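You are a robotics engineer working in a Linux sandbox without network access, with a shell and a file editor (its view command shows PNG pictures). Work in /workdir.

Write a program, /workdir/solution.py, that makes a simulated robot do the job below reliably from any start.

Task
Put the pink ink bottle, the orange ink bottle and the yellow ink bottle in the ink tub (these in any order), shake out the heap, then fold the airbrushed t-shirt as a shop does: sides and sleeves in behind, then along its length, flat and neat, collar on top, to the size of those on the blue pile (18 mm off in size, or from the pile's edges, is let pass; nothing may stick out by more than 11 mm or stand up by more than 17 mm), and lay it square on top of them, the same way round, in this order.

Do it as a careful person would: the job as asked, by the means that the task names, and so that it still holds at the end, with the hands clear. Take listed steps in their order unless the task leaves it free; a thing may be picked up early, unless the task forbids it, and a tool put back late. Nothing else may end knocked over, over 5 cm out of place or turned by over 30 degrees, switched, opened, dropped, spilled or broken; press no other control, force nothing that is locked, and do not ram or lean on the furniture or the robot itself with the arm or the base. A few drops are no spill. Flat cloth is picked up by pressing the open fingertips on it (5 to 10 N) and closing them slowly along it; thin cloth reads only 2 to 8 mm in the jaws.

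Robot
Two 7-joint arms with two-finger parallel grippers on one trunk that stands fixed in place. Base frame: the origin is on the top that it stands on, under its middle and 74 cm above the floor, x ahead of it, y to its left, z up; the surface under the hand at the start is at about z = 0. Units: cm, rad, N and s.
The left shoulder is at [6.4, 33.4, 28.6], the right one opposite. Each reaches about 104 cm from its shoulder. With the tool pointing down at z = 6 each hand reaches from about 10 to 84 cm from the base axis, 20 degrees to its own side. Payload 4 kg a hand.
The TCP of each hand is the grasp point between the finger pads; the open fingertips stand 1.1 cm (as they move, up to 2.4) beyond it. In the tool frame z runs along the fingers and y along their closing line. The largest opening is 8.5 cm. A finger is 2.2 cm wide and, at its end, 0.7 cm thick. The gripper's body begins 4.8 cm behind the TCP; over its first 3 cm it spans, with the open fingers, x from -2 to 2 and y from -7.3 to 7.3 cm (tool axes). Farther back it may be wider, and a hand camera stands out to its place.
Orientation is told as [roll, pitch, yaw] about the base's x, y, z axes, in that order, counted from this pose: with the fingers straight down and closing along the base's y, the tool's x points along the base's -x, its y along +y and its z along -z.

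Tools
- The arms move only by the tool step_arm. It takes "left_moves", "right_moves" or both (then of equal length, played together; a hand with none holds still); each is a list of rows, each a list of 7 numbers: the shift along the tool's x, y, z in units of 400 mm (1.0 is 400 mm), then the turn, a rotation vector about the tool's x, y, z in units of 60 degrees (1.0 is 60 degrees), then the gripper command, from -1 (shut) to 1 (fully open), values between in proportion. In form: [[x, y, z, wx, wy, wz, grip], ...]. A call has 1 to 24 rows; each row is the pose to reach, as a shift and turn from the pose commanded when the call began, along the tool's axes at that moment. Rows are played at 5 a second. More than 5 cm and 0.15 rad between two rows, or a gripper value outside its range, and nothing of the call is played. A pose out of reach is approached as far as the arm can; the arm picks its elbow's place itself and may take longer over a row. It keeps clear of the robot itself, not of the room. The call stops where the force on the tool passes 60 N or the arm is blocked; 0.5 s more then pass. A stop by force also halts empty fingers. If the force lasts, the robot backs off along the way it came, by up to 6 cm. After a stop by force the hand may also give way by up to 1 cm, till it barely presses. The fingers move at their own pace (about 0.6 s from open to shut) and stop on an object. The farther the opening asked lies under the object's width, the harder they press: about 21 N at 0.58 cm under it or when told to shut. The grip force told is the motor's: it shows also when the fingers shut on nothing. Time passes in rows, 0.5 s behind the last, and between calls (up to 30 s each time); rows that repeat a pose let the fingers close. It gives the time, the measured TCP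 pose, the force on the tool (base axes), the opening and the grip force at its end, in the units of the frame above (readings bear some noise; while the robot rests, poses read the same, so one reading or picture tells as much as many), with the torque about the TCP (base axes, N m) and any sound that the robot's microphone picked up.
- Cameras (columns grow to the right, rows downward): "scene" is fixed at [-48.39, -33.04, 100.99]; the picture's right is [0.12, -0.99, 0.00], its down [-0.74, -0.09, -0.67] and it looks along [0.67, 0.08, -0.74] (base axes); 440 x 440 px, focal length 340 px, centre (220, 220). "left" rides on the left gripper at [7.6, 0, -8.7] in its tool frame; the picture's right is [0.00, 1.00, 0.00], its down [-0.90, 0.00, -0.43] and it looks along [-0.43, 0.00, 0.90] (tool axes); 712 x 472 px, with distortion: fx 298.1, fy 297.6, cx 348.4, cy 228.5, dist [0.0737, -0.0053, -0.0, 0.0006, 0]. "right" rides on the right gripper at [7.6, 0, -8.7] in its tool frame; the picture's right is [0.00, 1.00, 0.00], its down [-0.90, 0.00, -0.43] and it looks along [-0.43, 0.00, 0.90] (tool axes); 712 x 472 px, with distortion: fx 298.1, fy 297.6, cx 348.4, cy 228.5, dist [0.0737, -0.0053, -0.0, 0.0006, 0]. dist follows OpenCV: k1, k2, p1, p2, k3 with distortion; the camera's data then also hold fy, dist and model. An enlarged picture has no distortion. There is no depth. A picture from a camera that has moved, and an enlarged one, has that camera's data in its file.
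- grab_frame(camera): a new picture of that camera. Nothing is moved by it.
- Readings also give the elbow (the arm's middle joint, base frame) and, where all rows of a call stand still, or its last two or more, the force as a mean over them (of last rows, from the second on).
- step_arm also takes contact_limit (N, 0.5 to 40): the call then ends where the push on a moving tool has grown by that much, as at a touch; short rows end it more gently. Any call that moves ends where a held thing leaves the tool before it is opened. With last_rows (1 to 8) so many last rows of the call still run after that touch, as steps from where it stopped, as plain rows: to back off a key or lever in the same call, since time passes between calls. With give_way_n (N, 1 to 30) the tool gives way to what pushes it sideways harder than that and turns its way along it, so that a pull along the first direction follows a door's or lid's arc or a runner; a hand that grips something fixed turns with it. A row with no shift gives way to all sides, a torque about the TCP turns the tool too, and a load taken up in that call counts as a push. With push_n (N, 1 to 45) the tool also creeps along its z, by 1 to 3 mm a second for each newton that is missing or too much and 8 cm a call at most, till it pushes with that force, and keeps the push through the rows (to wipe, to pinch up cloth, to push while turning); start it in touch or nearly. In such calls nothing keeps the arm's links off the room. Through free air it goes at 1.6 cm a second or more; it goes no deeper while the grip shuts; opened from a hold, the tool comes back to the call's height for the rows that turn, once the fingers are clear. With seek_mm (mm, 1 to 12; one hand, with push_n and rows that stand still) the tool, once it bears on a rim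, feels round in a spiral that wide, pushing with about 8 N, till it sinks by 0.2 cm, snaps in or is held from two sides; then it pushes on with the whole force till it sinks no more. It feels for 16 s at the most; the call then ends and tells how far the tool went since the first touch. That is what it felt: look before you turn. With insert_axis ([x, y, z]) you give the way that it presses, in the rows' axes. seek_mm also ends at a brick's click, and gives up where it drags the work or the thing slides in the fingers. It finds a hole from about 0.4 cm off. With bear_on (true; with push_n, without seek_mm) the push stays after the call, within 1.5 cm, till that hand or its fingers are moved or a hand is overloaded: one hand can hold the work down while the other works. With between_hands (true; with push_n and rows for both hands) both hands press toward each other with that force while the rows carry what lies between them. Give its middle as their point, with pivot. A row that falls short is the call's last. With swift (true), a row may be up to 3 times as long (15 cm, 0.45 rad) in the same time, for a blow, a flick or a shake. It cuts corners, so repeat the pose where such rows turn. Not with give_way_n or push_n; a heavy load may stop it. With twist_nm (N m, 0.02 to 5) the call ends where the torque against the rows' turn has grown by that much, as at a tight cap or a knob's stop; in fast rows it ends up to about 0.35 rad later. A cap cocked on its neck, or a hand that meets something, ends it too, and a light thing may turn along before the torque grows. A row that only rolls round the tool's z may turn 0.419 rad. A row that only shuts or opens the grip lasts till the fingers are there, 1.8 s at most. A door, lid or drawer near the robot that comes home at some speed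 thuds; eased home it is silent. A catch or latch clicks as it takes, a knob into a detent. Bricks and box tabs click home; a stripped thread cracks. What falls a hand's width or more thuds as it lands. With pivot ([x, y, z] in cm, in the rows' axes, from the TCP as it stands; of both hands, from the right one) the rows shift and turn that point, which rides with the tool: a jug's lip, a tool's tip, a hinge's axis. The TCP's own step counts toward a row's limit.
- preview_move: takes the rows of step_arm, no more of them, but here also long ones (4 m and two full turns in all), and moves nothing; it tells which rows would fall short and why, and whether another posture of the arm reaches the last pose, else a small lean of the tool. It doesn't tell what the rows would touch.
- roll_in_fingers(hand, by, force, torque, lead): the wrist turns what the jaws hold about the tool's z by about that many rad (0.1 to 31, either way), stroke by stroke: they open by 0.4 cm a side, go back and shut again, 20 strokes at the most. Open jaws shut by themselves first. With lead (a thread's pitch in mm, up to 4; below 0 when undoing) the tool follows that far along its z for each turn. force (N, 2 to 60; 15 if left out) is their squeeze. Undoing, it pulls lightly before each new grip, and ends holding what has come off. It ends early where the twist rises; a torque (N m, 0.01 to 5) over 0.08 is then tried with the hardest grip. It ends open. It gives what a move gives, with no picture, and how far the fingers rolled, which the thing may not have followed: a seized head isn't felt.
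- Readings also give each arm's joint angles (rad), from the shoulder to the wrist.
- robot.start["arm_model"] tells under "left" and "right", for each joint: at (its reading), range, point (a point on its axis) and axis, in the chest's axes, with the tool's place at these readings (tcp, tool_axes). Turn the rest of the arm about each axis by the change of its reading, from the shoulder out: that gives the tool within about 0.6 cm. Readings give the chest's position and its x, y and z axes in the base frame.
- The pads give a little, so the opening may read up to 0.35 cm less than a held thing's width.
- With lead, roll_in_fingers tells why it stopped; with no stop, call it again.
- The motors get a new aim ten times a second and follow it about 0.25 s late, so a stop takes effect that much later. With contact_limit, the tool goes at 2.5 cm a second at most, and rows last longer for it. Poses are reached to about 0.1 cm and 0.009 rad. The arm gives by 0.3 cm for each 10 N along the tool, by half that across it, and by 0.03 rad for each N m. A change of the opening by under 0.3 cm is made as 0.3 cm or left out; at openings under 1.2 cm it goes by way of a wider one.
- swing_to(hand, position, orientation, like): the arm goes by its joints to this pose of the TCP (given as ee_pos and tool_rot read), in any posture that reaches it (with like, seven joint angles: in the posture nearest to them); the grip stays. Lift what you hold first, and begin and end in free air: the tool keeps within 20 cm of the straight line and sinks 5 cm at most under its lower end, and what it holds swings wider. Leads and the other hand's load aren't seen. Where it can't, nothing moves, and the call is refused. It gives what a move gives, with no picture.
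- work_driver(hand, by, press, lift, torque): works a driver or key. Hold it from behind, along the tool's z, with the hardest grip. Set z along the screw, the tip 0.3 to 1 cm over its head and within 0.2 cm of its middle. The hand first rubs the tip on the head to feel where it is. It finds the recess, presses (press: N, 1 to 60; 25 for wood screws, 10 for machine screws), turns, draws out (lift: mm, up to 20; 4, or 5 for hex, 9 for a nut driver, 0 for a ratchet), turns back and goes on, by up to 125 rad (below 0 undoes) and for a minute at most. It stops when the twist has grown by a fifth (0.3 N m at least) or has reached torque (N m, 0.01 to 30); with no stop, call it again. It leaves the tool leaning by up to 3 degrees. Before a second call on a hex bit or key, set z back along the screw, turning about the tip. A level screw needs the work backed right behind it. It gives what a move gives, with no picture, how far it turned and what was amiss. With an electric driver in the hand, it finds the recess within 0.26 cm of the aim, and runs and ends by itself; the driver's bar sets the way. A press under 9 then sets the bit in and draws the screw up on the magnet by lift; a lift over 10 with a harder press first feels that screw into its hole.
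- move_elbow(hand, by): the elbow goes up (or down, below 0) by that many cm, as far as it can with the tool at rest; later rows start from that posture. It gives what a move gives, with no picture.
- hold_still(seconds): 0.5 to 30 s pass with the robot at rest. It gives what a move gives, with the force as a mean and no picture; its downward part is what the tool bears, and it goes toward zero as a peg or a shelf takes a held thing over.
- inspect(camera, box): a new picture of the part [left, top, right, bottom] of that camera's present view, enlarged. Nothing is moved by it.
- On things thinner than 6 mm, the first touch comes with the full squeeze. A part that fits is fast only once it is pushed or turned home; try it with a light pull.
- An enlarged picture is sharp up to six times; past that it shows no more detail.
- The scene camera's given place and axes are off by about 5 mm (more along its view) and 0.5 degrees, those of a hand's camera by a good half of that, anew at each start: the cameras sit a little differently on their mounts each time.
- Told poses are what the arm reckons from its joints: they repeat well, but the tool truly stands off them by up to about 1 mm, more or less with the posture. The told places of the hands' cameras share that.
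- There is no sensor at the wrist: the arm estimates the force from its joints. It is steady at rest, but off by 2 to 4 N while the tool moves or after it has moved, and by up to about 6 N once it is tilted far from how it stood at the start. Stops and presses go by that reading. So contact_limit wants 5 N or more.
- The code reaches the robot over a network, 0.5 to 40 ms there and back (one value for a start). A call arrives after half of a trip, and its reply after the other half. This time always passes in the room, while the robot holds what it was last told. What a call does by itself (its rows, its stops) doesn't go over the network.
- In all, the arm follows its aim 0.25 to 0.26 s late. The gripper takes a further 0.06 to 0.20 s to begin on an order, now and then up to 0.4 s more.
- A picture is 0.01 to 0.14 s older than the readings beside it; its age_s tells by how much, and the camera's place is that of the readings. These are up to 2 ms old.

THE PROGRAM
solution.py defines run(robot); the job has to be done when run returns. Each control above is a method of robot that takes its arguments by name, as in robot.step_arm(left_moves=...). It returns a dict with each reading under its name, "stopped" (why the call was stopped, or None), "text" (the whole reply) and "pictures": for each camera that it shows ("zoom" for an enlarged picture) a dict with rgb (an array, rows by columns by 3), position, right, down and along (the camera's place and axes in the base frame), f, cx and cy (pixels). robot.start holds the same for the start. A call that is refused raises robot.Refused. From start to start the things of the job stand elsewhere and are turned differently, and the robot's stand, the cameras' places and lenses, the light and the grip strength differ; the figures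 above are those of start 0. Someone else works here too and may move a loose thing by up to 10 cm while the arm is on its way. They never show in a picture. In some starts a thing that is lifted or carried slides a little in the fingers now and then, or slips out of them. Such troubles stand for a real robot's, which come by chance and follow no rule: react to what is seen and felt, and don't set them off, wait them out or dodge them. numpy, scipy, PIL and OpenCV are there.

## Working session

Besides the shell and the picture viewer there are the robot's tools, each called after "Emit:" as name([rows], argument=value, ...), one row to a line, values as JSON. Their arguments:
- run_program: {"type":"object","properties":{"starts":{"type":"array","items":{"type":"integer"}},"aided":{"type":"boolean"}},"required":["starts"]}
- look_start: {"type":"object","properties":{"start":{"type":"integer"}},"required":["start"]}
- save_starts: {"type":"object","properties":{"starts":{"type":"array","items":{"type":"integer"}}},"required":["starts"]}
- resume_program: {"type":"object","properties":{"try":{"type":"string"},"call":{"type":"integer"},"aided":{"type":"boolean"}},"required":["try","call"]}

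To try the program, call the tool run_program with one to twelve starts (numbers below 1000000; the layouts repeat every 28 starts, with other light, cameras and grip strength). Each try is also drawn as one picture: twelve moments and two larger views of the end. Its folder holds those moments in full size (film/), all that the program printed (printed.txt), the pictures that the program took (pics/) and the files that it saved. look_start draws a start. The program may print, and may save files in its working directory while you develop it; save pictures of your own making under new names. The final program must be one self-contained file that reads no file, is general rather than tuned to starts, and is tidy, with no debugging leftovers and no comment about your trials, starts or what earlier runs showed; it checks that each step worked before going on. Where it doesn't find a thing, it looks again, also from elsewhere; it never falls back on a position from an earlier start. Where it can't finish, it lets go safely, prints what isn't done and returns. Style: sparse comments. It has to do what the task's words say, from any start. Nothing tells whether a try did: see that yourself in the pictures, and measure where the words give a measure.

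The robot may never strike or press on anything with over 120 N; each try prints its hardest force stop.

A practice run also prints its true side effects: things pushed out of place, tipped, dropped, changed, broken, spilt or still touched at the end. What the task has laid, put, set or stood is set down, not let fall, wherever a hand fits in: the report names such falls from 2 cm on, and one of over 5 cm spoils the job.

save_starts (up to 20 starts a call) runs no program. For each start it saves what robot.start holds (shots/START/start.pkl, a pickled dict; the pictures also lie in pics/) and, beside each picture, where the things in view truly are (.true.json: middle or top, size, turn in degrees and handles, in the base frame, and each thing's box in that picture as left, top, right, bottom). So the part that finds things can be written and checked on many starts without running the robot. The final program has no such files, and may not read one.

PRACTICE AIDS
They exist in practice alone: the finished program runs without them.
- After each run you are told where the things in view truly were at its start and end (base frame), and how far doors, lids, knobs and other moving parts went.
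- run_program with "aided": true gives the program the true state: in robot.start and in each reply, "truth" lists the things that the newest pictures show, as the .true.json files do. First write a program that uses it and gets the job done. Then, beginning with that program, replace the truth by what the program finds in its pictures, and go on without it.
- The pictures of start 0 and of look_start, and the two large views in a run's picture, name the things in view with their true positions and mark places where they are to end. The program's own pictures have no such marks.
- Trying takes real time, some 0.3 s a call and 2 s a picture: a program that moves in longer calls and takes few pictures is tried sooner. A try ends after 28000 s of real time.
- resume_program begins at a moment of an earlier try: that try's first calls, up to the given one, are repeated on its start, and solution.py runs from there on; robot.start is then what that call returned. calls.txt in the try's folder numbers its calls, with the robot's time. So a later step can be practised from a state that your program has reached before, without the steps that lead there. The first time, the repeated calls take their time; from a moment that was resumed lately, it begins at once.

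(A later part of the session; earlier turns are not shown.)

```bash
cd /workdir; cat src/p4* src/p5*
```

```text
# ---------------------------------------------------------------- the things on the bench

TUB_SIZE, TUB_HEIGHT = np.array([15., 13.]), 4.5
PILE_SIZE, PILE_HEIGHT = np.array([23., 21.]), 4.1  # the size only starts the search
BOTTLE_RADIUS, BOTTLE_HEIGHT = 1.8, 9.9


def standing(xy):
    return Block([*xy, 0], [0, 0], BOTTLE_HEIGHT + .4, BOTTLE_RADIUS)


def find_tub(room, views, near):
    grid = Grid(near, 16, .3)
    evidence = np.minimum(*(Mosaic(grid, views, z)(lambda view: 1. * view.grey() - view.bench()) for z in (.3, TUB_HEIGHT)))
    evidence[room.bench.distance(grid.xy) > 0] = 0
    tub, match = fit_rectangle(grid, evidence, TUB_SIZE, TUB_HEIGHT)
    return tub if match > .4 else None


def find_pile(views, near, height=PILE_HEIGHT):
    """The top shirt of the pile, its frame pointing from the print to the collar, and how clearly it was seen."""
    grid = Grid(near, 24, .25)
    mosaic = Mosaic(grid, views, height - 1.4)
    cloth = mosaic(lambda view: np.maximum(view.shirt(), ~view.bench() & (view.light < 4.2)))
    pile, match = fit_rectangle(grid, (2 * cloth - 1) * mosaic.seen, PILE_SIZE, height + .2, True)
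    printed = (mosaic(View.inked) > .5) & (pile.distance(grid.xy) < 0)
    if grid.area(printed) < 25:
        return pile, 0.
    quarters = np.round(wrap(angle(pile.xy - grid.xy[printed].mean(0)) - pile.frame[2]) / (np.pi / 2))
    pile.frame[2] += quarters * np.pi / 2
    pile.size = pile.size[::-1] if quarters % 2 else pile.size
    return pile, match


def find_things(room, views):
    """Enters the pile, the heap, the tub and the rags in the room; returns what was not found."""
    grid = Grid(room.bench.corners(), 2, .5)
    mosaic, on_bench = Mosaic(grid, views, 2.), room.bench.distance(grid.xy) < 1
    blue = grid.opened((mosaic(View.shirt_blue) > .7) & on_bench, 1.)
    inked = (mosaic(View.inked) > .5) & on_bench
    shirts = []
    for part in grid.parts(grid.opened(blue | inked, 2.5), 70):
        if grid.area(part & blue) > 100:
            shirts.append(part)
        else:
            whole = ndimage.binary_dilation(part, iterations=12, mask=inked)
            room.things[f'rag {len(room.things)}'] = Lump(grid.outline(whole), 5.5)
    piles = [find_pile(views, grid.xy[part].mean(0)) for part in shirts]
    if piles and max(match for _, match in piles) > .4:
        room.things['pile'] = max(piles, key=lambda found: found[1])[0]
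        heaps = [part for part in shirts if room.things['pile'].distance(grid.xy[part].mean(0)) > 0]
        if heaps:
            room.things['heap'] = Lump(grid.outline(heaps[0]), 9.)
    grey = np.minimum(mosaic(View.grey), 1 - 4 * mosaic(View.bench)) > .5
    for part in grid.parts(grid.opened(grey & (room.bench.distance(grid.xy) < -3), 2.), 50):
        tub = find_tub(room, views, grid.xy[part].mean(0))
        if tub:
            room.things['tub'] = tub
            break
    spot_bottles(room, views, INKS)
    return [name for name in ('pile', 'heap', 'tub', *INKS) if name not in room.things]


def ink_spot(room, view, ink):
    """The pixel in the middle of a bottle's coloured body, or None."""
    _, _, stats, pixels = cv2.connectedComponentsWithStats(view.inked(ink).astype(np.uint8))
    coloured = [thing for name, thing in room.things.items() if name.startswith(('pile', 'heap', 'rag'))]
    for i in 1 + np.argsort(-stats[1:, 4])[:8]:
        point, low = at_height(view.ground(pixels[i], 5.), 5.), view.ground(pixels[i], 3.)
        area = stats[i, 4] * (norm(point - view.position) / view.focal[0]) ** 2
        around = point + np.array([[1.5, 0, 0], [-1.5, 0, 0], [0, 1.5, 0], [0, -1.5, 0]])
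        if (2.5 < area < 28 and view.sees(around).all() and room.bench.distance(point) < 0
                and all(thing.distance(low) > 1.5 for thing in coloured)):
            return pixels[i]
    return None


def spot_bottles(room, views, inks):
    """Enters each bottle, as standing, where its best view shows it; returns the inks that were seen."""
    seen = []
    for ink in inks:
        places, quality = [], []
        for view in views:
            pixel = ink_spot(room, view, ink)
            if pixel is not None:
                xy = view.ground(pixel, 5.)
                places.append(xy + .5 * unit(xy - view.position[:2]))
                quality.append(view.ray(pixel)[2] ** 4 * 20 / view.position[2])
        if places:
            votes = (norm(np.array(places)[:, None] - places) < 4).sum(1)
            room.things[ink] = standing(places[np.argmax(votes + quality)])
            seen.append(ink)
    return seen


def look_round(rig):
    """Maps the bench and everything on it."""
    views = [rig.view(camera, rig.robot.start['pictures'][camera]) for camera in ('scene', *HANDS)]
    rig.room = Room(*find_bench(views))
    rig.unwind()
    views += [rig.view(hand) for hand in HANDS]
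    for thorough in (.55, .9, 1.3):
        rig.survey(views, thorough)
        rig.room, rig.posts = Room(*find_bench(views)), {}
        missing = find_things(rig.room, views)
        if not missing:
            return
    raise Failed('not found: ' + ', '.join(missing))


# ---------------------------------------------------------------- the bottles

TUB_SPOTS = np.array([[-3.4, -2.4], [3.4, -2.4], [0., 2.6]])
BOTTLE_LEANS = np.array([-.785, -.6, -.45, -.3, -.15, 0., .15, .3, .45, .6, .785, .95])
BOTTLE_HOLD, HOVER = 7., 13.


def rate_holds(room, hand, options, ignore):
    margin = np.minimum(room.margin(hand, options, ignore=ignore), room.margin(hand, changed(options, (0, 0, HOVER))))
    return np.minimum(margin, 4) + 4 * np.minimum(margin - 1, 0) - .3 * np.abs(options[..., 3] - azimuth(hand, options))


def upright_holds(room, hand, xy, z, opening, ignore):
    """For each lean of the hand, the score and the state of its best hold on a bottle that stands at xy."""
    yaw = azimuth(hand, xy) + np.arange(-2.6, 2.61, .13)
    options = state(xy, z, yaw, BOTTLE_LEANS[:, None, None] * heading(yaw), opening)
    score = rate_holds(room, hand, options, ignore)
    return score.max(1), options[np.arange(len(options)), score.argmax(1)]


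def bottle_holds(room, hand, ink):
    """As upright_holds; a lying bottle is taken aslant, so that the opposite slant stands it up."""
    bottle = room.things[ink]
    if bottle.height > BOTTLE_HEIGHT:
        return upright_holds(room, hand, bottle.xy, BOTTLE_HOLD, 6., (ink,))
    az = azimuth(hand, bottle.xy)
    yaw = az + wrap(bottle.frame[2] + np.pi * (BOTTLE_LEANS < 0) - az)
    options = state(to_world(bottle.frame, [1., 0.]), 2.55, yaw, -.785 * heading(bottle.frame[2]), 6.)
    return rate_holds(room, hand, options, (ink,)) - 99 * (np.abs(BOTTLE_LEANS) != .785), options


def plan_bottle(room, inks, spots):
    """The bottle to move next, the hand, the spot in the tub, and the states that take it and set it down."""
    options = []
    for hand in HANDS:
        puts = {spot: upright_holds(room, hand, to_world(room.things['tub'].frame, TUB_SPOTS[spot]), BOTTLE_HOLD + .4, 5., ())
                for spot in spots}
        for ink in inks:
            ease, takes = bottle_holds(room, hand, ink)
            for spot, (put_ease, put) in puts.items():
                score = ease + put_ease - 2 * np.abs(BOTTLE_LEANS)
                best = score.argmax()
                options.append((score[best], ink, hand, spot, takes[best], put[best], best))
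    score, *plan = max(options, key=lambda option: option[0])
    if score < -12:
        raise Failed('no hand can move the bottles')
    return plan


def find_bottle(rig, ink, near):
    """Looks for a bottle from two sides, which tells whether it stands or lies."""
    room, sightings, posts = rig.room, [], []
    for reach in (10, 10, 22, 40, 40):
        points = at_height(near + reach * product([-1, 0, 1], [-1, 0, 1]), 3.)
        view = rig.look(points[room.bench.distance(points) < 3], avoid=posts, apart=28.)
        posts.append(view.post)
        pixel = ink_spot(room, view, ink)
        if pixel is not None:
            sightings.append((view, pixel))
            near = view.ground(pixel, 4.)
        if len(sightings) == 2:
            break
    else:
        raise Failed(f'the {ink} bottle is not in sight')
    views = [view for view, _ in sightings]
    spread = [norm(np.subtract(*(view.ground(pixel, z) for view, pixel in sightings))) for z in (2.6, 6.2)]
    if spread[1] < spread[0]:
        spot_bottles(room, views, [ink])
        return
    body = np.mean([view.ground(pixel, 2.6) for view, pixel in sightings], 0)
    turns = np.arange(72) * np.pi / 36
    inside, outside = product(np.arange(-5.4, 3.3, .6), [-1.2, 0, 1.2]), product(np.arange(-5.4, 5.6, 1.), [-2.5, 2.5])
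    frames = at_height(np.broadcast_to(body, (72, 2)), turns)[:, None]
    score = sum(sign * view.sample(view.bench(), at_height(to_world(frames, local), BOTTLE_RADIUS)).mean(1)
                for view in views for sign, local in ((-1, inside), (1, np.vstack([outside, [[5., 0]] * 6]))))
    turn = angle((np.exp(20 * (score - score.max()))[:, None] * heading(turns)).sum(0))
    room.things[ink] = Block([*body - heading(turn), turn], [BOTTLE_HEIGHT - 2, 1.6], 2 * BOTTLE_RADIUS, 1.)


def find_tub_again(rig, view=None):
    """Updates the tub's place, with the bottles in it; returns how far it has moved."""
    room = rig.room
    old = room.things['tub']
    tub = view and find_tub(room, [view], old.xy)
    if not tub or norm(tub.xy - old.xy) > 2:
        around = at_height(old.xy + 14 * product([-1, 0, 1], [-1, 0, 1]), 2.)
        hands = [hand for hand in HANDS if rig.aim[hand][6] > 3]
        tub = find_tub(room, [rig.look(around, hands), rig.view('scene'), *([view] if view else [])], old.xy)
    if not tub:
        raise Failed('the tub is not in sight')
    if norm(tub.xy - old.xy) < 2:
        return 0.
    tub.frame[2] = old.frame[2] + wrap(2 * (tub.frame[2] - old.frame[2])) / 2
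    for ink in INKS:
        if ink in room.things and old.distance(room.things[ink].xy) < 0:
            room.things[ink] = standing(to_world(tub.frame, to_local(old.frame, room.things[ink].xy)))
    room.things['tub'] = tub
    return norm(tub.corners() - old.corners()).max()


def take_bottle(rig, ink, hand, take):
    """Picks a bottle up; False if things are not where they were."""
    room = rig.room
    rig.travel(hand, changed(take, (0, 0, HOVER), opening=OPEN), floor=18.)
    before = {name: room.things[name] for name in INKS}
    if before[ink].height > BOTTLE_HEIGHT:
        seen = spot_bottles(room, [rig.view(hand)], [name for name in INKS if before[name].height > BOTTLE_HEIGHT])
        if ink not in seen:
            find_bottle(rig, ink, before[ink].xy)
        if ink not in seen or any(norm(room.things[name].xy - before[name].xy) > 2 for name in seen):
            return False
        take = changed(take, room.things[ink].xy - take[:2])
    rig.settle(hand)
    stopped = rig.play(rig.script(hand).to({hand: [changed(take, (0, 0, 7)), take]}, 3.))
    if not stopped:
        rig.play(rig.script(hand).by(opening=0.).wait(3))
    if stopped or abs(rig.width(hand) - 2 * BOTTLE_RADIUS) > .5:
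        raise Failed(f'the {ink} bottle was missed')
    return True


def set_bottle(rig, ink, hand, spot, lean):
    """Carries the held bottle over the tub and stands it on its spot."""
    room = rig.room
    for _ in range(3):
        xy = to_world(room.things['tub'].frame, TUB_SPOTS[spot])
        put = upright_holds(room, hand, xy, BOTTLE_HOLD + .4, 5., ())[1][lean]
        rig.travel(hand, changed(put, (0, 0, HOVER), opening=0.), floor=BOTTLE_HOLD + HOVER)
        view = rig.view(hand)
        view.hiders = np.vstack([view.hiders, [[*changed(rig.aim[hand], (0, 0, z))[:3], 2.3] for z in (-6, -4, -2, 0, 2)]])
        if find_tub_again(rig, view) < 1.5 and norm(rig.aim[hand][:2] - xy) < 1:
            break
    put[:2] = to_world(room.things['tub'].frame, TUB_SPOTS[spot])
    rig.settle(hand)
    rig.play(rig.script(hand).to({hand: [changed(put, (0, 0, 9), opening=0.), changed(put, (0, 0, 2.5), opening=0.)]}))
    rig.play(rig.script(hand).by(z=put[2] - 1.8, step=.4), contact_limit=6)
    rig.play(rig.script(hand).by(opening=5.).wait(2).by((0, 0, HOVER)).by(opening=OPEN).wait(2))
    room.things[ink] = standing(put[:2])
    if not spot_bottles(room, [rig.view(hand)], [ink]) or room.things['tub'].distance(room.things[ink].xy) > -1:
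        raise Failed(f'the {ink} bottle is not in the tub')


def tidy_bottles(rig):
    room = rig.room
    for _ in range(14):
        tub = room.things['tub']
        inks = [ink for ink in INKS if tub.distance(room.things[ink].xy) > -1]
        if not inks:
            return
        gaps = np.min([room.things[ink].distance(to_world(tub.frame, TUB_SPOTS)) for ink in INKS], 0)
        ink, hand, spot, take, _, lean = plan_bottle(room, inks, np.argsort(-gaps)[:len(inks)])
        try:
            if take_bottle(rig, ink, hand, take):
                del room.things[ink]
                rig.play(rig.script(hand).by(z=BOTTLE_HOLD + HOVER + .4))
                set_bottle(rig, ink, hand, spot, lean)
        except Failed as trouble:
            print('Looking for the bottle again:', trouble)
            near = rig.aim[hand][:2].copy() if isinstance(trouble, Slipped) or ink not in room.things else room.things[ink].xy
            rig.let_go(hand, BOTTLE_HOLD)
            room.things[ink] = standing(near)
            find_bottle(rig, ink, near)
    raise Failed('the bottles are not all in the tub')

# ---------------------------------------------------------------- seeing the shirt

# The open shirt: x runs from the hem to the collar. This is its left half.
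HALF_SHIRT = np.array([[0, 0], [0, 17.1], [28.9, 17.7], [28.3, 21.9], [37, 27.2], [44.4, 14.9], [47.5, 6.7], [48.5, 5.6], [47.4, 0]])
HEM_CORNER, SLEEVE_TIP, SHOULDER_SEAM = HALF_SHIRT[[1, 4, 5]]
PRINT_AT, PRINT_RADIUS = np.array([28.5, 0.]), 8.


def resampled(polygon, step):
    closed = np.vstack([polygon, polygon[:1]])
    along = np.r_[0, np.cumsum(norm(np.diff(closed, axis=0)))]
    steps = np.arange(0, along[-1], step)
    return np.column_stack([np.interp(steps, along, closed[:, i]) for i in (0, 1)])


class Shape:
    """A region of a grid, with its outline (anticlockwise, a point each cm) and the distance from that."""

    def __init__(self, grid, mask):
        self.grid, self.mask, self.area = grid, mask, grid.area(mask)
        self.field = ndimage.gaussian_filter(grid.depth(mask), .7)
        self.slope = np.gradient(ndimage.gaussian_filter(self.field, .6 / grid.cell), grid.cell)
        outline = ndimage.gaussian_filter1d(grid.outline(mask), 1.5, axis=0, mode='wrap')
        self.outline = resampled(outline if (perp(outline) * np.roll(outline, -1, 0)).sum() > 0 else outline[::-1], 1.)

    def depth(self, xy):
        return self.grid.sample(self.field, xy, -20.)

    def inward(self, xy):
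        return unit(np.stack([self.grid.sample(slope, xy) for slope in self.slope], -1))

    def edge(self, start, direction, reach=9.):
        """Where a ray from inside leaves the region, or None."""
        ray = start + np.arange(0, reach, .1)[:, None] * direction
        outside = self.depth(ray) < 0
        return ray[outside.argmax()] if outside.any() and not outside[0] else None


def pattern():
    polygon = np.vstack([HALF_SHIRT, HALF_SHIRT[-2:0:-1] * [1, -1]])
    grid = Grid(polygon, 15, .25)
    corners = np.round((polygon - grid.origin) / grid.cell)[:, ::-1].astype(np.int32)
    return Shape(grid, cv2.fillPoly(np.zeros(grid.xy.shape[:2], np.uint8), [corners], 1) > 0)


PATTERN = pattern()


class Match:
    """A pose of the open shirt's pattern, and which points of its outline the seen outline bears out."""

    def __init__(self, shirt, frame):
        self.frame = frame = np.array(frame)
        normals = PATTERN.inward(PATTERN.outline)
        for tolerance in (1.6, 1.3, 1., 1., .8, .8, .8):
            points, turned = to_world(frame, PATTERN.outline), to_world([0, 0, frame[2]], normals)
            depth, inward = shirt.depth(points), shirt.inward(points)
            self.fits = np.exp(-.5 * (depth / tolerance) ** 2) * ((inward * turned).sum(1) > .8) * (np.abs(depth) < 2 * tolerance)
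            slope = np.column_stack([inward, (inward * perp(points - frame[:2])).sum(1)]) * self.fits[:, None]
            frame -= np.linalg.solve(slope.T @ slope + np.diag([.3, .3, 100.]), slope.T @ (depth * self.fits))
        self.stray = 4. * (PATTERN.depth(to_local(frame, shirt.samples)) < -1.2).sum()
        self.score = self.fits.sum() - .12 * self.stray
        self.print_seen = (norm(to_local(frame, shirt.printed) - PRINT_AT) < PRINT_RADIUS + 3).sum() * shirt.grid.cell ** 2

    def near(self, point, radius):
        """The share of the outline round a point of the pattern that fits."""
        return self.fits[norm(PATTERN.outline - point) < radius].mean()


class Shirt(Shape):
    """The shirt as seen from above."""

    def __init__(self, room, views, near, z=.5):
        grid = Grid(near, 32, .3)
        blocks = [thing for name, thing in room.things.items() if name not in (*HANDS, 'mast')]
        mosaic = Mosaic(grid, views, z, blocks)
        cloth, blue = mosaic(View.shirt), mosaic(View.shirt_blue) > .7
        inset = -room.bench.distance(grid.xy)
        cloth = grid.opened(grid.closed((cloth > np.where(inset > 1, .42, .7)) & (inset > -4), .6), .6)
        parts = sorted(grid.parts(cloth, 25), key=lambda part: -(part & blue).sum())
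        if not parts or grid.area(parts[0] & blue) < 20:
            raise Failed('the shirt is not in sight')
        super().__init__(grid, ndimage.binary_fill_holes(parts[0]))
        self.printed = grid.xy[grid.opened(mosaic(View.inked) > .5, .6) & self.mask]
        spots = product(*(np.arange(low, high, 2.) for low, high in zip(self.outline.min(0), self.outline.max(0))))
        self.samples = spots[self.depth(spots) > 0]
        self.views = views

    def unseen_rim(self, room):
        """Points next to the shirt that the hands' cameras have not seen."""
        rim = self.outline - 1.5 * self.inward(self.outline)
        rim = at_height(rim[room.free(rim) > 2.5], .5)
        return rim[~np.any([view.sees(rim) for view in self.views if view.hand], 0)]

    def tips(self):
        """The corners of the outline: (point, inward direction, share of a disc round it that is cloth)."""
        disc = product(np.arange(-4.5, 4.6, .5), np.arange(-4.5, 4.6, .5))
        disc = disc[norm(disc) < 4.6]
        inside = self.depth(self.outline[:, None] + disc) > 0
        share = inside.mean(1)
        corner = (share == ndimage.minimum_filter1d(share, 9, mode='wrap')) & (share < .41)
        return [(self.outline[i], unit(disc[inside[i]].mean(0)), share[i]) for i in np.flatnonzero(corner)]

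    def match(self):
        """The pose of the open shirt that explains most of the outline."""
        chords = []
        for outline, step in ((self.outline, 2), (PATTERN.outline, 1)):
            a, b = outline[::step], np.roll(outline, -12, 0)[::step]
            chords.append(((a + b) / 2, angle(b - a), norm(b - a)))
        (middle, turn, length), (own_middle, own_turn, own_length) = chords
        i, j = np.nonzero(np.abs(length[:, None] - own_length) < 1.)
        turn = turn[i] - own_turn[j]
        frames = at_height(to_world(at_height(middle[i], turn), -own_middle[j]), turn)
        score = 3 * np.exp(-.5 * (self.depth(to_world(frames[:, None], PATTERN.outline[::3])) / 1.2) ** 2).sum(1)
        frames, score = frames[np.argsort(-score)[:900]], np.sort(score)[::-1][:900]
        score = score - .12 * 16 * (PATTERN.depth(to_local(frames[:, None], self.samples[::4])) < -2).sum(1)
        matches = []
        for _ in range(20):
            best = frames[score.argmax()]
            matches.append(Match(self, best))
            score[(norm(to_world(frames, PRINT_AT) - to_world(best, PRINT_AT)) < 2.5) & (np.abs(wrap(frames[:, 2] - best[2])) < .12)] = -1e3
        return max(matches, key=lambda match: match.score + .1 * min(match.print_seen, 150))


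def see_shirt(rig, near):
    """Looks at the shirt where it should be, then round about, then all over the bench."""
    room, views = rig.room, []
    near = near[room.bench.distance(near) < 4]
    for search in range(3):
        if search == 0 and len(near):
            views.append(rig.look(at_height(near, 0.)))
        else:
            rig.survey(views, .5 * search)
            near = room.bench.corners()
        try:
            shirt = Shirt(room, views + [rig.view('scene')], near)
            break
        except Failed:
            shirt = None
    if shirt is None:
        raise Failed('the shirt is not in sight')
    for _ in range(3):
        rim = shirt.unseen_rim(room)
        if len(rim) < 2:
            break
        around = (shirt.outline - 2 * shirt.inward(shirt.outline))[::8]
        beyond = rim[:, :2] - 5 * shirt.inward(rim)
        points = np.vstack([around, beyond[np.linspace(0, len(rim) - 1, len(around)).astype(int)]])
        views.append(rig.look(at_height(points, 0.), avoid=[view.post for view in views]))
        shirt = Shirt(room, views + shirt.views[-1:], shirt.outline)
    return shirt
```

```bash
cd /workdir; cat src/p6*
```

```text
# ---------------------------------------------------------------- planning what the hands do with cloth

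class Reach:
    """Rasters of the free part of the bench and of how easily each hand gets to a place at some heights."""
    HEIGHTS = (3., 30., 55., 72.)

    def __init__(self, room):
        self.room, self.grid = room, Grid(room.bench.corners(), 18, 3.)
        self.ease, self.fine = {}, Grid(room.bench.corners(), 18, 1.)
        posts = [room.things[name].distance(self.fine.xy) for name in (*HANDS, 'mast')]
        self.space = np.minimum(room.free(self.fine.xy), np.min(posts, 0) - 2)
        self.headroom = np.min(posts + [room.wall_gap(self.fine.xy), 7 - room.bench.distance(self.fine.xy)], 0) - 2
        spots = to_world(room.bench.frame, product(*(np.arange(-half, half, 2.) for half in room.bench.size / 2)))
        spots = spots[room.free(spots) > 1]
        self.frames = np.concatenate([at_height(spots, room.bench.frame[2] + turn) for turn in np.arange(36) * np.pi / 18])
        near = room.bench.distance(self.grid.xy) < 18
        for hand in HANDS:
            az = azimuth(hand, self.grid.xy[near])
            for z in self.HEIGHTS:
                leans = np.arange(-.3, .76, .15) if z < 10 else np.arange(0, 1.6, .25)
                options = state(self.grid.xy[near], z, az, leans[:, None, None] * heading(az), 4.)
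                ease = np.minimum(room.margin(hand, options), 8.) - (z < 10) * 7 * np.abs(leans)[:, None]
                self.ease[hand, z] = np.full(near.shape, -30.)
                self.ease[hand, z][near] = ease.max(0)

    def free(self, xy):
        return self.fine.sample(self.space, xy, -20.)

    def tall(self, xy):
        """The room for cloth to hang here."""
        return self.fine.sample(self.headroom, xy, -20.)

    def of(self, hand, xy, z=3.):
        level = min(self.HEIGHTS, key=lambda height: abs(height - z))
        return self.grid.sample(self.ease[hand, level], xy, -30.)

    def of_pair(self, a, b):
        """The ease of taking two points at once, with the better choice of hands."""
        return np.maximum(*(np.minimum(np.minimum(self.of('left', p), self.of('right', q)), uncrossed(p, q))
                            for p, q in ((a, b), (b, a))))


def uncrossed(left, right):
    """Positive where the hands can stand at these two points without the arms crossing."""
    left, right = np.asarray(left)[..., :2], np.asarray(right)[..., :2]
    gaps = []
    for hand, own, foreign in (('left', left, right), ('right', right, left)):
        arm = own - SHOULDER[hand][:2]
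        t = np.clip(((foreign - SHOULDER[hand][:2]) * arm).sum(-1) / (arm ** 2).sum(-1), 0, 1)
        side = (unit(perp(arm)) * (foreign - own)).sum(-1) * (1 if hand == 'right' else -1)
        gaps.append(norm(SHOULDER[hand][:2] + t[..., None] * arm - foreign) * np.where((side < 0) & (t < 1), -1, 1))
    return np.minimum(*gaps) - 12


def pinches(room, hand, xy, closing, slack, opening, step, ignore):
    """For each way round, the best states that put both fingertips on the point, closing about along a direction.

    The finger that lies ahead in that direction stands higher by the step."""
    found = []
    for flip in (0., np.pi):
        turn, lean = product(np.linspace(-slack, slack, 5), np.arange(-.75, .76, .075)).T
        az = azimuth(hand, xy)
        yaw = az + wrap(closing + np.pi / 2 + flip - az) + turn
        leans = lean[:, None] * heading(yaw) + step / opening * heading(closing + turn)
        tip = tip_length(opening)
        options = state(xy - tip * np.sinc(lean / np.pi)[:, None] * leans,
                        step / 2 * (1 + 1.4 / opening) + tip * np.cos(norm(leans)) + .9 * np.abs(np.sin(lean)), yaw, leans, opening)
        margin = np.minimum(room.margin(hand, options, ignore=ignore), room.margin(hand, changed(options, (0, 0, 9))))
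        score = np.minimum(margin, 6) + 3 * np.minimum(margin - 1, 0) - 7 * np.abs(lean) - 2.5 * np.abs(turn) - .5 * np.abs(yaw - az)
        best = [i for i in np.argsort(-score)[:45] if margin[i] > 0]
        if best:
            found.append((score[best], options[best]))
    return found


def grips(room, points, closings, slack, opening, hands=HANDS, step=0., ignore=()):
    """Ways to pinch one point or two, the first with one of these hands: (score, {hand: state}), in the points' order."""
    def ways(hand, i):
        return pinches(room, hand, points[i], closings[i], slack, opening, step, ignore)

    if len(points) == 1:
        return [(scores[0], {hand: states[0]}) for hand in hands for scores, states in ways(hand, 0)]
    found = []
    for first in hands:
        if uncrossed(*(points if first == 'left' else points[::-1])) > -6:
            for (one, a), (two, b) in itertools.product(ways(first, 0), ways(OTHER[first], 1)):
                gap = arm_gap(posture(first, a)[1][:, None], posture(OTHER[first], b)[1])
                score = .5 * np.minimum(one[:, None], two) + .25 * (one[:, None] + two) + np.minimum(gap - 3, 0) - 99 * (gap < 0)
                i, j = np.unravel_index(score.argmax(), score.shape)
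                if gap[i, j] > 0:
                    found.append((score[i, j], {first: a[i], OTHER[first]: b[j]}))
    return found


def with_leans(room, keys, fixed):
    """The hands' keys with leans that keep them clear of the room and of each other."""
    hands = sorted(keys, key=lambda hand: -norm(keys[hand][-1][:2] - SHOULDER[hand][:2]))
    other = None
    for hand in (hands + hands[:1])[:2 * len(hands) - 1]:
        keys[hand] = fit_leans(room, hand, keys[hand], fixed, other)[0]
        other = posture(hand, keys[hand])[1]
    return keys


def middle(states):
    return np.mean([tips_of(s) for s in states.values()], 0)


def spread_to(states, span):
    """Two hands' states, moved along the line between them to that distance."""
    centre = middle(states)
    return {hand: changed(s, centre + span / 2 * unit(s[:2] - centre) - s[:2]) for hand, s in states.items()}


def drawing(drop, run):
    """The way (rows x, z) of a hold that draws its cloth down flat behind it, and ends at x = 0."""
    back = np.minimum(run, [run, .74 * drop + 2, .44 * drop + 2, .14 * drop + 2, 1.5, 0.])
    return np.column_stack([-back, [drop + 1.5, .8 * drop + 1, .5 * drop + 1, .15 * drop + 2, 3.4, 3.]])


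def turn_between(starts, ends):
    """How far two hands turn about each other from their starts to their ends, without crossing."""
    return (wrap(angle(ends['left'] - ends['right']) - np.pi / 2)
            - wrap(angle(starts['left'][:2] - starts['right'][:2]) - np.pi / 2))


class Lay:
    """Lifting held cloth, carrying it and letting it down along a way (rows x, z) in a frame.

    drop is how far the cloth hangs down, turn how far the hold is turned while carried (None: as suits the arm)."""

    def __init__(self, starts, frame, turn, drop, way):
        self.starts, self.frame, self.turn, self.drop, self.way = starts, frame, turn, drop, way
        self.carry, self.rows, self.score = None, None, -np.inf

    def carry_keys(self, room, bulge):
        """The keys up to where the cloth hangs ready, and the hanging cloth's gap from the robot and the bench's edge."""
        here, ready = middle(self.starts), to_world(self.frame, [self.way[0, 0], 0.])
        halfway = (here + ready) / 2
        via = halfway + bulge * unit(halfway - np.mean([SHOULDER[hand][:2] for hand in self.starts], 0))
        t = np.array([0, 0, 0, .1, .32, .55, .78, 1])[:, None]
        path, keys = (1 - t) ** 2 * here + 2 * t * (1 - t) * via + t * t * ready, {}
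        for hand, start in self.starts.items():
            keys[hand] = k = np.repeat(changed(start, opening=0.)[None], len(t), 0)
            if self.turn is None:
                k[:, :2] += path - here
                k[:, 3] = azimuth(hand, path) + (1 - .7 * t[:, 0]) * (start[3] - azimuth(hand, start))
            else:
                k[:, :2] += to_world(at_height(path, t[:, 0] * self.turn), tips_of(start) - here) - tips_of(start)
                k[:, 3] += t[:, 0] * self.turn
        ends = [k[2:, :2] for k in keys.values()]
        sheet = np.linspace(ends[0], ends[-1], 7)
        sheet = np.linspace(sheet[:, :-1], sheet[:, 1:], 3)
        below = [thing.height for thing in room.things.values() if thing.height < 12 and thing.distance(sheet).min() < 10]
        height = min(max(self.drop + 2.5 + max(below, default=0.), self.way[0, 1] + 1), 76.)
        for k in keys.values():
            k[1:, 2] = np.maximum(k[0, 2], [k[0, 2] + 6, .5 * height, .92 * height] + [height] * 4)
        tall = min(room.things[name].distance(sheet).min() for name in (*HANDS, 'mast'))
        return keys, min(tall - 6, room.wall_gap(sheet).min() - 4, 3 - room.bench.distance(sheet).max(), 0) - .4 * len(below)

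    def descent_keys(self, room, ready):
        path, keys = to_world(self.frame, self.way * [1, 0]), {}
        for hand, s in ready.items():
            keys[hand] = k = np.repeat(s[None], len(path) + 1, 0)
            k[1:, :3] = at_height(path + s[:2] - middle(ready), self.way[:, 1])
            if self.turn is None:
                k[:, 3] += azimuth(hand, k) - azimuth(hand, s)
        return with_leans(room, keys, (0,))

    def work_out(self, rig, span=None):
        """Finds the best way, and scores it: 0 if nothing is tight."""
        room, alone = rig.room, len(self.starts) == 1
        for bulge in (0, 16, 32, -16):
            keys, clear = self.carry_keys(room, bulge)
            if clear < -9 or clear - .01 * abs(bulge) < self.score:
                continue
            keys = with_leans(room, keys, (0, 1))
            margin = rig.margin(subdivide(keys), alone=alone).min()
            score = clear - .01 * abs(bulge) + 1.5 * min(margin - 2, 0)
            if margin > -.3 and score > self.score:
                self.carry, self.score = keys, score
        if self.carry is not None:
            ready = {hand: k[-1] for hand, k in self.carry.items()}
            keys = self.descent_keys(room, spread_to(ready, span) if span else ready)
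            margin = rig.margin(subdivide(keys), alone=alone).min()
            self.score += 1.5 * min(margin - 2, 0) - 3 * max(norm(k[-1, 4:6]) for k in keys.values()) if margin > -.3 else -np.inf
            self.rows = subdivide({hand: np.vstack([self.carry[hand], keys[hand]]) for hand in keys})
        return self.score


def places(room, reach, footprint, run):
    """The frames where a footprint (rows x, y, give) fits on the bench, and how well."""
    points = np.column_stack([np.maximum(footprint[:, 0], -run), footprint[:, 1]])
    frames, space = reach.frames, np.full(len(reach.frames), 4.)
    for i in np.argsort(-norm(points)):
        space = np.minimum(space, reach.free(to_world(frames, points[i])) + footprint[i, 2])
        frames, space = frames[space > -2.5], space[space > -2.5]
    return frames, space + 2 * np.minimum(space - 1, 0)


def plan_lay(rig, reach, holds, drop, footprint, span=0., sides=(1,), later=(), tries=24):
    """Chooses a hold, a place for the cloth and the way there.

    The footprint is given in the lay's frame with the first hand of a hold at +y; side -1 is its mirror image.
    later: what has to be pinched next, each as (points, closing direction, slack, hands) in the same frame."""
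    room, options = rig.room, []
    if not holds:
        raise Failed('the shirt is out of reach')
    for side, (run, cost) in itertools.product(sides, ((drop + 3, 0.), (.76 * drop, 3.5))):
        frames, base = places(room, reach, footprint * [1, side, 1], run)
        if not len(frames):
            continue
        for points, _, _, hands in later:
            spots = [to_world(frames, np.multiply(point, [1, side])) for point in points]
            ease = reach.of_pair(*spots) if len(spots) == 2 else np.max([reach.of(hand, spots[0]) for hand in hands], 0)
            base = base + np.minimum(ease, 5) - 5 + np.minimum(ease - 1, 0)
        back = heading(frames[:, 2])
        for hold_score, starts in holds:
            ends = {hand: to_world(frames, [0, sign * side * span / 2]) for hand, sign in zip(starts, (1, -1))}
            ease = np.min([reach.of(hand, xy - share * run * back, z) for hand, xy in ends.items()
                           for share, z in ((0, 3), (.55, .5 * drop), (1, drop + 6))], 0)
            hanging = np.linspace(*[*ends.values(), *ends.values()][:2], 5) - run * back
            ease = np.minimum(ease, reach.tall(hanging).min(0))
            turn = np.zeros(len(frames))
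            if len(starts) == 2:
                ease = np.min([ease] + [uncrossed(ends['left'] - s * back, ends['right'] - s * back) for s in (0, run)], 0)
                turn = turn_between(starts, ends)
                for hand in starts:
                    ease = np.minimum(ease, 10 * (2.7 - np.abs(starts[hand][3] + turn - azimuth(hand, ends[hand]))))
            score = hold_score + base - cost + np.minimum(ease, 5) + 2 * np.minimum(ease - 2, 0) - .7 * np.abs(turn)
            score -= .025 * norm(frames[:, :2] - run * back - middle(starts))
            for _ in range(6):
                i = score.argmax()
                options.append((score[i], side, Lay(starts, frames[i], turn[i] if span else None, drop, drawing(drop, run))))
                score[(norm(frames[:, :2] - frames[i, :2]) < 5) & (np.abs(wrap(frames[:, 2] - frames[i, 2])) < .2)] = -1e3
    best = None
    for score, side, lay in sorted(options, key=lambda option: -option[0])[:tries]:
        if score < (best.score + 1 if best else -40):
            break
        for points, closing, slack, hands in later:
            if slack < 1:
                spots = to_world(lay.frame, np.multiply(points, [1, side]))
                ways = grips(room, spots, [lay.frame[2] + side * closing] * 2, slack, 4., hands)
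                score += .6 * (max([way[0] for way in ways], default=-40) - 6)
        if score > (best.score if best else -40):
            lay.score = score + lay.work_out(rig, span)
            if lay.score > (best.score if best else -40):
                best = lay
    if best is None:
        raise Failed('no place to lay the shirt')
    return best
```

```bash
cd /workdir; sed -n 1,290p src/p7*
```

```text
# ---------------------------------------------------------------- handling the shirt

LONGEST_CHORD = 55.
LINE = np.array([[x, side * y, give] for x, y, give in ((2, 3, 0), (-12, 7, 0), (-25, 10, 1), (-38, 11, 1), (-50, 9, 1), (-56, 3, 2))
                 for side in (-1, 0, 1)], float)
V = dict(opening=4., fold_opening=4., sweep=1.5, direct=False, press=.25, open=100, steps=3, hold_y=8., inset=2.8, hem=-1.5, collar=.5)
LAYER = .17


def along_jaws(s, vector):
    """The part of a level vector that lies along the closing line of the fingers."""
    closing = perp(heading(s[3]))
    return closing * (closing @ vector)


def closed_to(s, gap, toward):
    """The state at another opening, with the lower fingertip at its old height and the one on the side 'toward' in place."""
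    axes = tool_axes(s)
    shift = (tip_length(s[6]) - tip_length(gap)) * axes[:, 2]
    shift += np.r_[along_jaws(s, toward), -abs(axes[2, 1])] * (s[6] - gap) / 2
    return changed(s, shift, opening=gap)


def lay_frame(a, b):
    """The frame of a lay that holds these two points of the pattern's left half, in the pattern's frame."""
    return np.array([*(a + b) / 2, angle(a - b) - np.pi / 2])


def footprint_of(frame):
    """The part of the pattern that trails behind such a frame; the far sleeve may lie less freely."""
    points = np.vstack([PATTERN.outline[::6], HALF_SHIRT, HALF_SHIRT * [1, -1], product([10, 25, 40], [-8, 0, 8])])
    local = to_local(frame, points)
    return np.column_stack([np.minimum(local[:, 0], 1.), local[:, 1], np.where(points[:, 1] < -18, 4., 0.)])


class Folder:
    """Shakes the shirt out, folds it and lays it on the pile."""

    def __init__(self, rig):
        self.rig, self.room = rig, rig.room
        heap = self.room.things.pop('heap')
        self.reach = Reach(self.room)
        self.rng = np.random.default_rng()
        self.pile_hand = max(HANDS, key=lambda hand: self.reach.of(hand, self.room.things['pile'].corners()).min())
        self.width = self.room.things['pile'].size[1] + .4
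        self.extra_press = 0.
        self.look(heap.xy + 17 * heading(np.arange(12) * np.pi / 6))

    def look(self, near):
        self.shirt = see_shirt(self.rig, np.asarray(near))
        self.match = self.shirt.match()

    def approach(self, starts):
        """Brings the hands over their pinches."""
        rig = self.rig
        hovers = {hand: changed(s, (0, 0, 9)) for hand, s in starts.items()}
        for i, hand in enumerate([*starts, *starts]):
            if np.abs(rig.aim[hand] - hovers[hand]).max() > .6:
                rig.travel(hand, hovers[hand], gap=-.4 if i else 1.)
                rig.settle(hand)
        if max(np.abs(rig.aim[hand] - hovers[hand]).max() for hand in starts) > 1:
            raise Failed('the arms are in each other\'s way')

    def still_there(self, hand):
        """Whether the hand's camera shows the shirt as it was last seen."""
        grid = Grid([self.rig.aim[hand][:2]], 8, .4)
        view = self.rig.view(hand)
        view.hiders = np.vstack([view.hiders, [[*changed(self.rig.aim[hand], (0, 0, z))[:3], 3.5] for z in (0, 3)]])
        mosaic = Mosaic(grid, [view], 1., [thing for name, thing in self.room.things.items() if thing.height < 12])
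        depth = self.shirt.depth(grid.xy)
        clear = mosaic.seen & (np.abs(depth) > 1.5) & (self.room.bench.distance(grid.xy) < -1)
        wrong = clear & np.where(depth > 0, mosaic(View.bench) > .5, mosaic(View.shirt_blue) > .7)
        return grid.area(wrong) < 10

    def pinch(self, starts, toward=(0., 0.), feel=False, least=.12, press=0.):
        """Presses the fingertips on the cloth and closes them along it; the finger on the side 'toward' stays put."""
        rig, press = self.rig, V['press'] + self.extra_press + press
        opening = next(iter(starts.values()))[6]
        above = {hand: changed(s, (0, 0, 1.2)) for hand, s in starts.items()}
        if rig.play(rig.script(*starts).to(above, 3.5)):
            raise Failed('something is in the way of the fingers')
        if feel:
            rig.play(rig.script(*starts).wait(4), push_n=7)
            starts = {hand: changed(s, z=max(s[2], rig.aim[hand][2] - .15)) for hand, s in starts.items()}
        script = rig.script(*starts).to({hand: changed(s, (0, 0, -press)) for hand, s in starts.items()}, .5).wait(1)
        for gap in [*np.linspace(opening, 1.5, max(int(opening - .5), 2))[1:], 0.]:
            script.to({hand: changed(closed_to(s, gap, toward), (0, 0, -press)) for hand, s in starts.items()})
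        rig.play(script.wait(2))
        rig.play(rig.script(*starts).by((0, 0, 1.25 + press)))
        if min(rig.width(hand) for hand in starts) < least:
            self.extra_press = min(self.extra_press + .15, .45)
            raise Failed('the pinch missed')
        self.extra_press = 0.

    def release(self, hands, onward=(0., 0.), stroke=1.5):
        """Opens the hands; with a direction, the rear finger stays put and then strokes the held edge over."""
        script = self.rig.script(*hands)
        for _ in range(2):
            script.to({hand: changed(s, 1.1 * along_jaws(s, onward), opening=s[6] + 2.2) for hand, s in script.last.items()})
        script.wait(1).by((*np.multiply(onward, stroke), .2), step=1.)
        self.rig.play(script.by((0, 0, 4)).by((0, 0, 4.5), opening=OPEN))

    def stretch(self, lay, span):
        """Draws the hands apart till the cloth between them is taut, to that span at the most."""
        rig = self.rig
        now = {hand: rig.aim[hand] for hand in lay.starts}
        least = norm(np.subtract(*now.values())[:2])
        for width in np.arange(span, least + 1, -2.):
            wide = spread_to(now, width)
            if min(rig.margin(subdivide(keys)).min() for keys in
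                   ({hand: [now[hand], wide[hand]] for hand in now}, lay.descent_keys(self.room, wide))) > -.3:
                if rig.play(rig.script(*now).to(wide, .5), contact_limit=V.get('taut', 5.)):
                    taut = {hand: rig.aim[hand] for hand in now}
                    rig.play(rig.script(*now).to(spread_to(taut, norm(np.subtract(*taut.values())[:2]) - 1.)))
                return

    def shake(self, hands):
        script = self.rig.script(*hands)
        for _ in range(2):
            script.by((0, 0, -9), step=14).wait(1).by((0, 0, 9), step=14).wait(1)
        if self.rig.margin(script, alone=len(hands) == 1).min() > -.3:
            self.rig.play(script, swift=True)

    def clear_way(self, lay):
        """Takes an idle arm out of the way of a lay and of the cloth that hangs in it."""
        if len(lay.starts) == 1:
            (hand, rows), = lay.rows.items()
            cloth = np.concatenate([changed(rows[::3], (0, 0, -share * lay.drop))[:, :3] for share in (.3, .6, .9)])
            self.rig.make_room(OTHER[hand], rows, cloth)
            if self.rig.margin(lay.rows).min() < -.5:
                raise Failed('the arms are in each other\'s way')

    def take(self, lay, feel=False):
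        self.approach(lay.starts)
        self.clear_way(lay)
        if not self.still_there(next(iter(lay.starts))):
            raise Failed('the shirt has been moved')
        self.pinch(lay.starts, feel=feel)

    def lay_down(self, lay, shake=True, span=None, stroke=0.):
        rig, hands = self.rig, list(lay.starts)
        rig.glide(rig.script(*hands).to({hand: keys[1:] for hand, keys in lay.carry.items()}))
        if span:
            self.stretch(lay, span)
        if shake:
            self.shake(hands)
        self.hanging()
        keys = lay.descent_keys(self.room, {hand: rig.aim[hand] for hand in hands})
        rig.glide(rig.script(*hands).to({hand: k[1:] for hand, k in keys.items()}))
        self.release(hands, heading(lay.frame[2]) * (stroke > 0), stroke)

    def hanging(self):
        pass

    def plan_line(self, holds, drop=58.):
        return plan_lay(self.rig, self.reach, holds, drop, LINE * [drop / 58, 1, 1], later=[([[0, 0], [8 - drop, 0]], 0, 2, HANDS)])

    def recover(self):
        """After a mishap: lays down what is still held, frees the hands and finds the shirt again."""
        rig = self.rig
        holding = [hand for hand in HANDS if rig.aim[hand][6] < 1 and rig.width(hand) > .12]
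        near = [self.shirt.outline[::6]] + [rig.aim[hand][:2] + 15 * heading(np.arange(6)) for hand in HANDS if rig.aim[hand][6] < 1]
        for hand in HANDS:
            if hand not in holding and rig.aim[hand][6] < OPEN:
                rig.let_go(hand)
        if len(holding) == 1 and rig.aim[holding[0]][2] > 12:
            try:
                lay = self.plan_line([(0., {holding[0]: rig.aim[holding[0]]})])
                self.clear_way(lay)
                self.lay_down(lay, shake=False)
                near, holding = [to_world(lay.frame, LINE[:, :2])], []
            except Failed:
                pass
        if len(holding) == 2:
            rig.play(rig.script(*HANDS).by(z=min(rig.aim['left'][2], rig.aim['right'][2], 12.)))
        for hand in holding:
            rig.let_go(hand)
        self.look(np.vstack(near))

    # ---- shaking out

    def corner_holds(self, tips, inset=2.):
        points = [point + inset * inward for point, inward, _ in tips]
        if min(self.room.free(point) for point in points) < .5:
            return []
        return grips(self.room, points, [angle(inward) + np.pi / 2 for _, inward, _ in tips], .8, V['opening'])

    def line_lay(self, tips):
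        """Hangs the shirt from one corner and draws it out in a line."""
        for tip in tips:
            try:
                lay = self.plan_line(self.corner_holds([tip]), 58. if self.shirt.area > 400 else 52.)
            except Failed:
                continue
            self.take(lay, feel=self.shirt.area < 520)
            self.note('line', tip[0], self.rig.width(*lay.starts))
            self.lay_down(lay)
            self.look(to_world(lay.frame, LINE[:, :2] * 1.1))
            return [lay.frame[:2]]
        raise Failed('no corner of the shirt can be taken')

    def plan_chord(self, tips):
        slack = norm(tips[0][0] - tips[1][0]) - 3
        span = min(slack + 6, LONGEST_CHORD)
        drop, half = 38. if span > 48 else 46., span / 2 + 2
        footprint = np.array([[x, side * y, give] for x, y, give in ((1, half, 0), (1, half / 2, 0), (-.3 * drop, .8 * half, 1), (-.6 * drop, 17, 1), (-.9 * drop, 9, 3))
                              for side in (-1, 0, 1)])
        later = [([[0, side * half], [-32, -side * 6]], 0, 2, HANDS) for side in (-1, 1)]
        lay = plan_lay(self.rig, self.reach, self.corner_holds(tips), drop, footprint, span, (1, -1), later)
        return lay, footprint, min(slack + 16, LONGEST_CHORD)

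    def corner_at(self, point, within):
        """The corner of the outline that stands for a corner of the pattern."""
        place = to_world(self.match.frame, point)
        tip = min(self.shirt.tips(), key=lambda tip: norm(tip[0] - place) + 15 * tip[2])
        if norm(tip[0] - place) > within:
            raise Failed('that corner does not show')
        return tip

    def plan_side(self, side, by_shoulder):
        """A lay by the hem corner and the shoulder or sleeve of one side, that ends with the print up."""
        match = self.match
        tips, a = [self.corner_at(HEM_CORNER * [1, side], 12.)], HEM_CORNER + [1.4, -1.4]
        if by_shoulder:
            b, inward = SHOULDER_SEAM + [-2., -.6], heading(match.frame[2] - side * 2.85)
            edge = self.shirt.edge(to_world(match.frame, SHOULDER_SEAM * [1, side]) + 4 * inward, -inward, 7.)
            if edge is None or match.near([46, 11 * side], 5) < .5:
                raise Failed('that shoulder does not show')
            tips.append((edge, inward, .5))
        else:
            b = SLEEVE_TIP + [-.2, -2.]
            tips.append(self.corner_at(SLEEVE_TIP * [1, side], 11.))
        frame = lay_frame(a, b)
        footprint = footprint_of(frame)
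        later = [(to_local(frame, self.fold_line(-1)), np.pi / 2 - frame[2], .25, HANDS)]
        lay = plan_lay(self.rig, self.reach, self.corner_holds(tips), -footprint[:, 0].min(), footprint, norm(a - b),
                       (side if match.print_seen > 2 else -side,), later)
        lay.score += 5 * sum(match.near(point * [1, side], 7) for point in (HEM_CORNER, b)) + 8 * by_shoulder
        return lay, footprint, norm(a - b) + .5

    def best_of(self, plan, choices):
        options = []
        for choice in choices:
            try:
                options.append(plan(*choice))
            except Failed as trouble:
                self.note('unplanned', plan.__name__, trouble)
        return max(options, key=lambda option: option[0].score, default=None)

    def two_hand_lay(self, lay, footprint, span):
        """Returns where the hands let go."""
        self.note('lay', lay.score, lay.frame, lay.way[0], lay.drop, span, lay.starts)
        self.take(lay)
        self.lay_down(lay, span=span)
        ends = [self.rig.aim[hand][:2].copy() for hand in lay.starts]
        self.look(to_world(lay.frame, np.vstack([footprint[:, :2], footprint[:, :2] * [1, -1]]) * 1.05 + [2, 0]))
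        return ends

    def is_open(self):
        return self.match.score > V['open'] and self.match.print_seen > 70 and self.shirt.area > .85 * PATTERN.area

    def next_lay(self, held, history):
        """The two-handed lay that opens the shirt further, if there is one; held is where the hands last let go."""
        tips = self.shirt.tips()
        near = [min(tips, key=lambda tip: norm(tip[0] - end) + 15 * tip[2]) for end in held]
        if self.match.score > 56 and history[-4:] != ['side'] * 4:
            plan = self.best_of(self.plan_side, itertools.product((1, -1), (True, False)))
            if plan:
                return 'side', plan
        pairs = []
        if len(held) == 2 and self.shirt.area > 650 and history[-3:] != ['chord'] * 3:
            across = perp(unit(held[0] - held[1]))
            apex = max(tips, key=lambda tip: abs((tip[0] - held[0]) @ across) - 20 * tip[2])
            if abs((apex[0] - held[0]) @ across) > 16:
                pairs = [[tip, apex] for tip in near[::-1] if norm(tip[0] - apex[0]) > 24]
        if len(held) == 1 and (V['direct'] or history[-2:] == ['line'] * 2):
            far = max(tips, key=lambda tip: norm(tip[0] - held[0]) - 25 * tip[2])
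            pairs = [[near[0], far]] if norm(far[0] - near[0][0]) > 43 else []
        for pair in pairs:
            plan = self.best_of(self.plan_chord, [[pair]])
            if plan:
                return 'chord', plan
        return 'line', None

    def unfold_step(self, held, history):
        kind, plan = self.next_lay(held, history)
        if plan:
            return kind, self.two_hand_lay(*plan)
        tips = self.shirt.tips()
```

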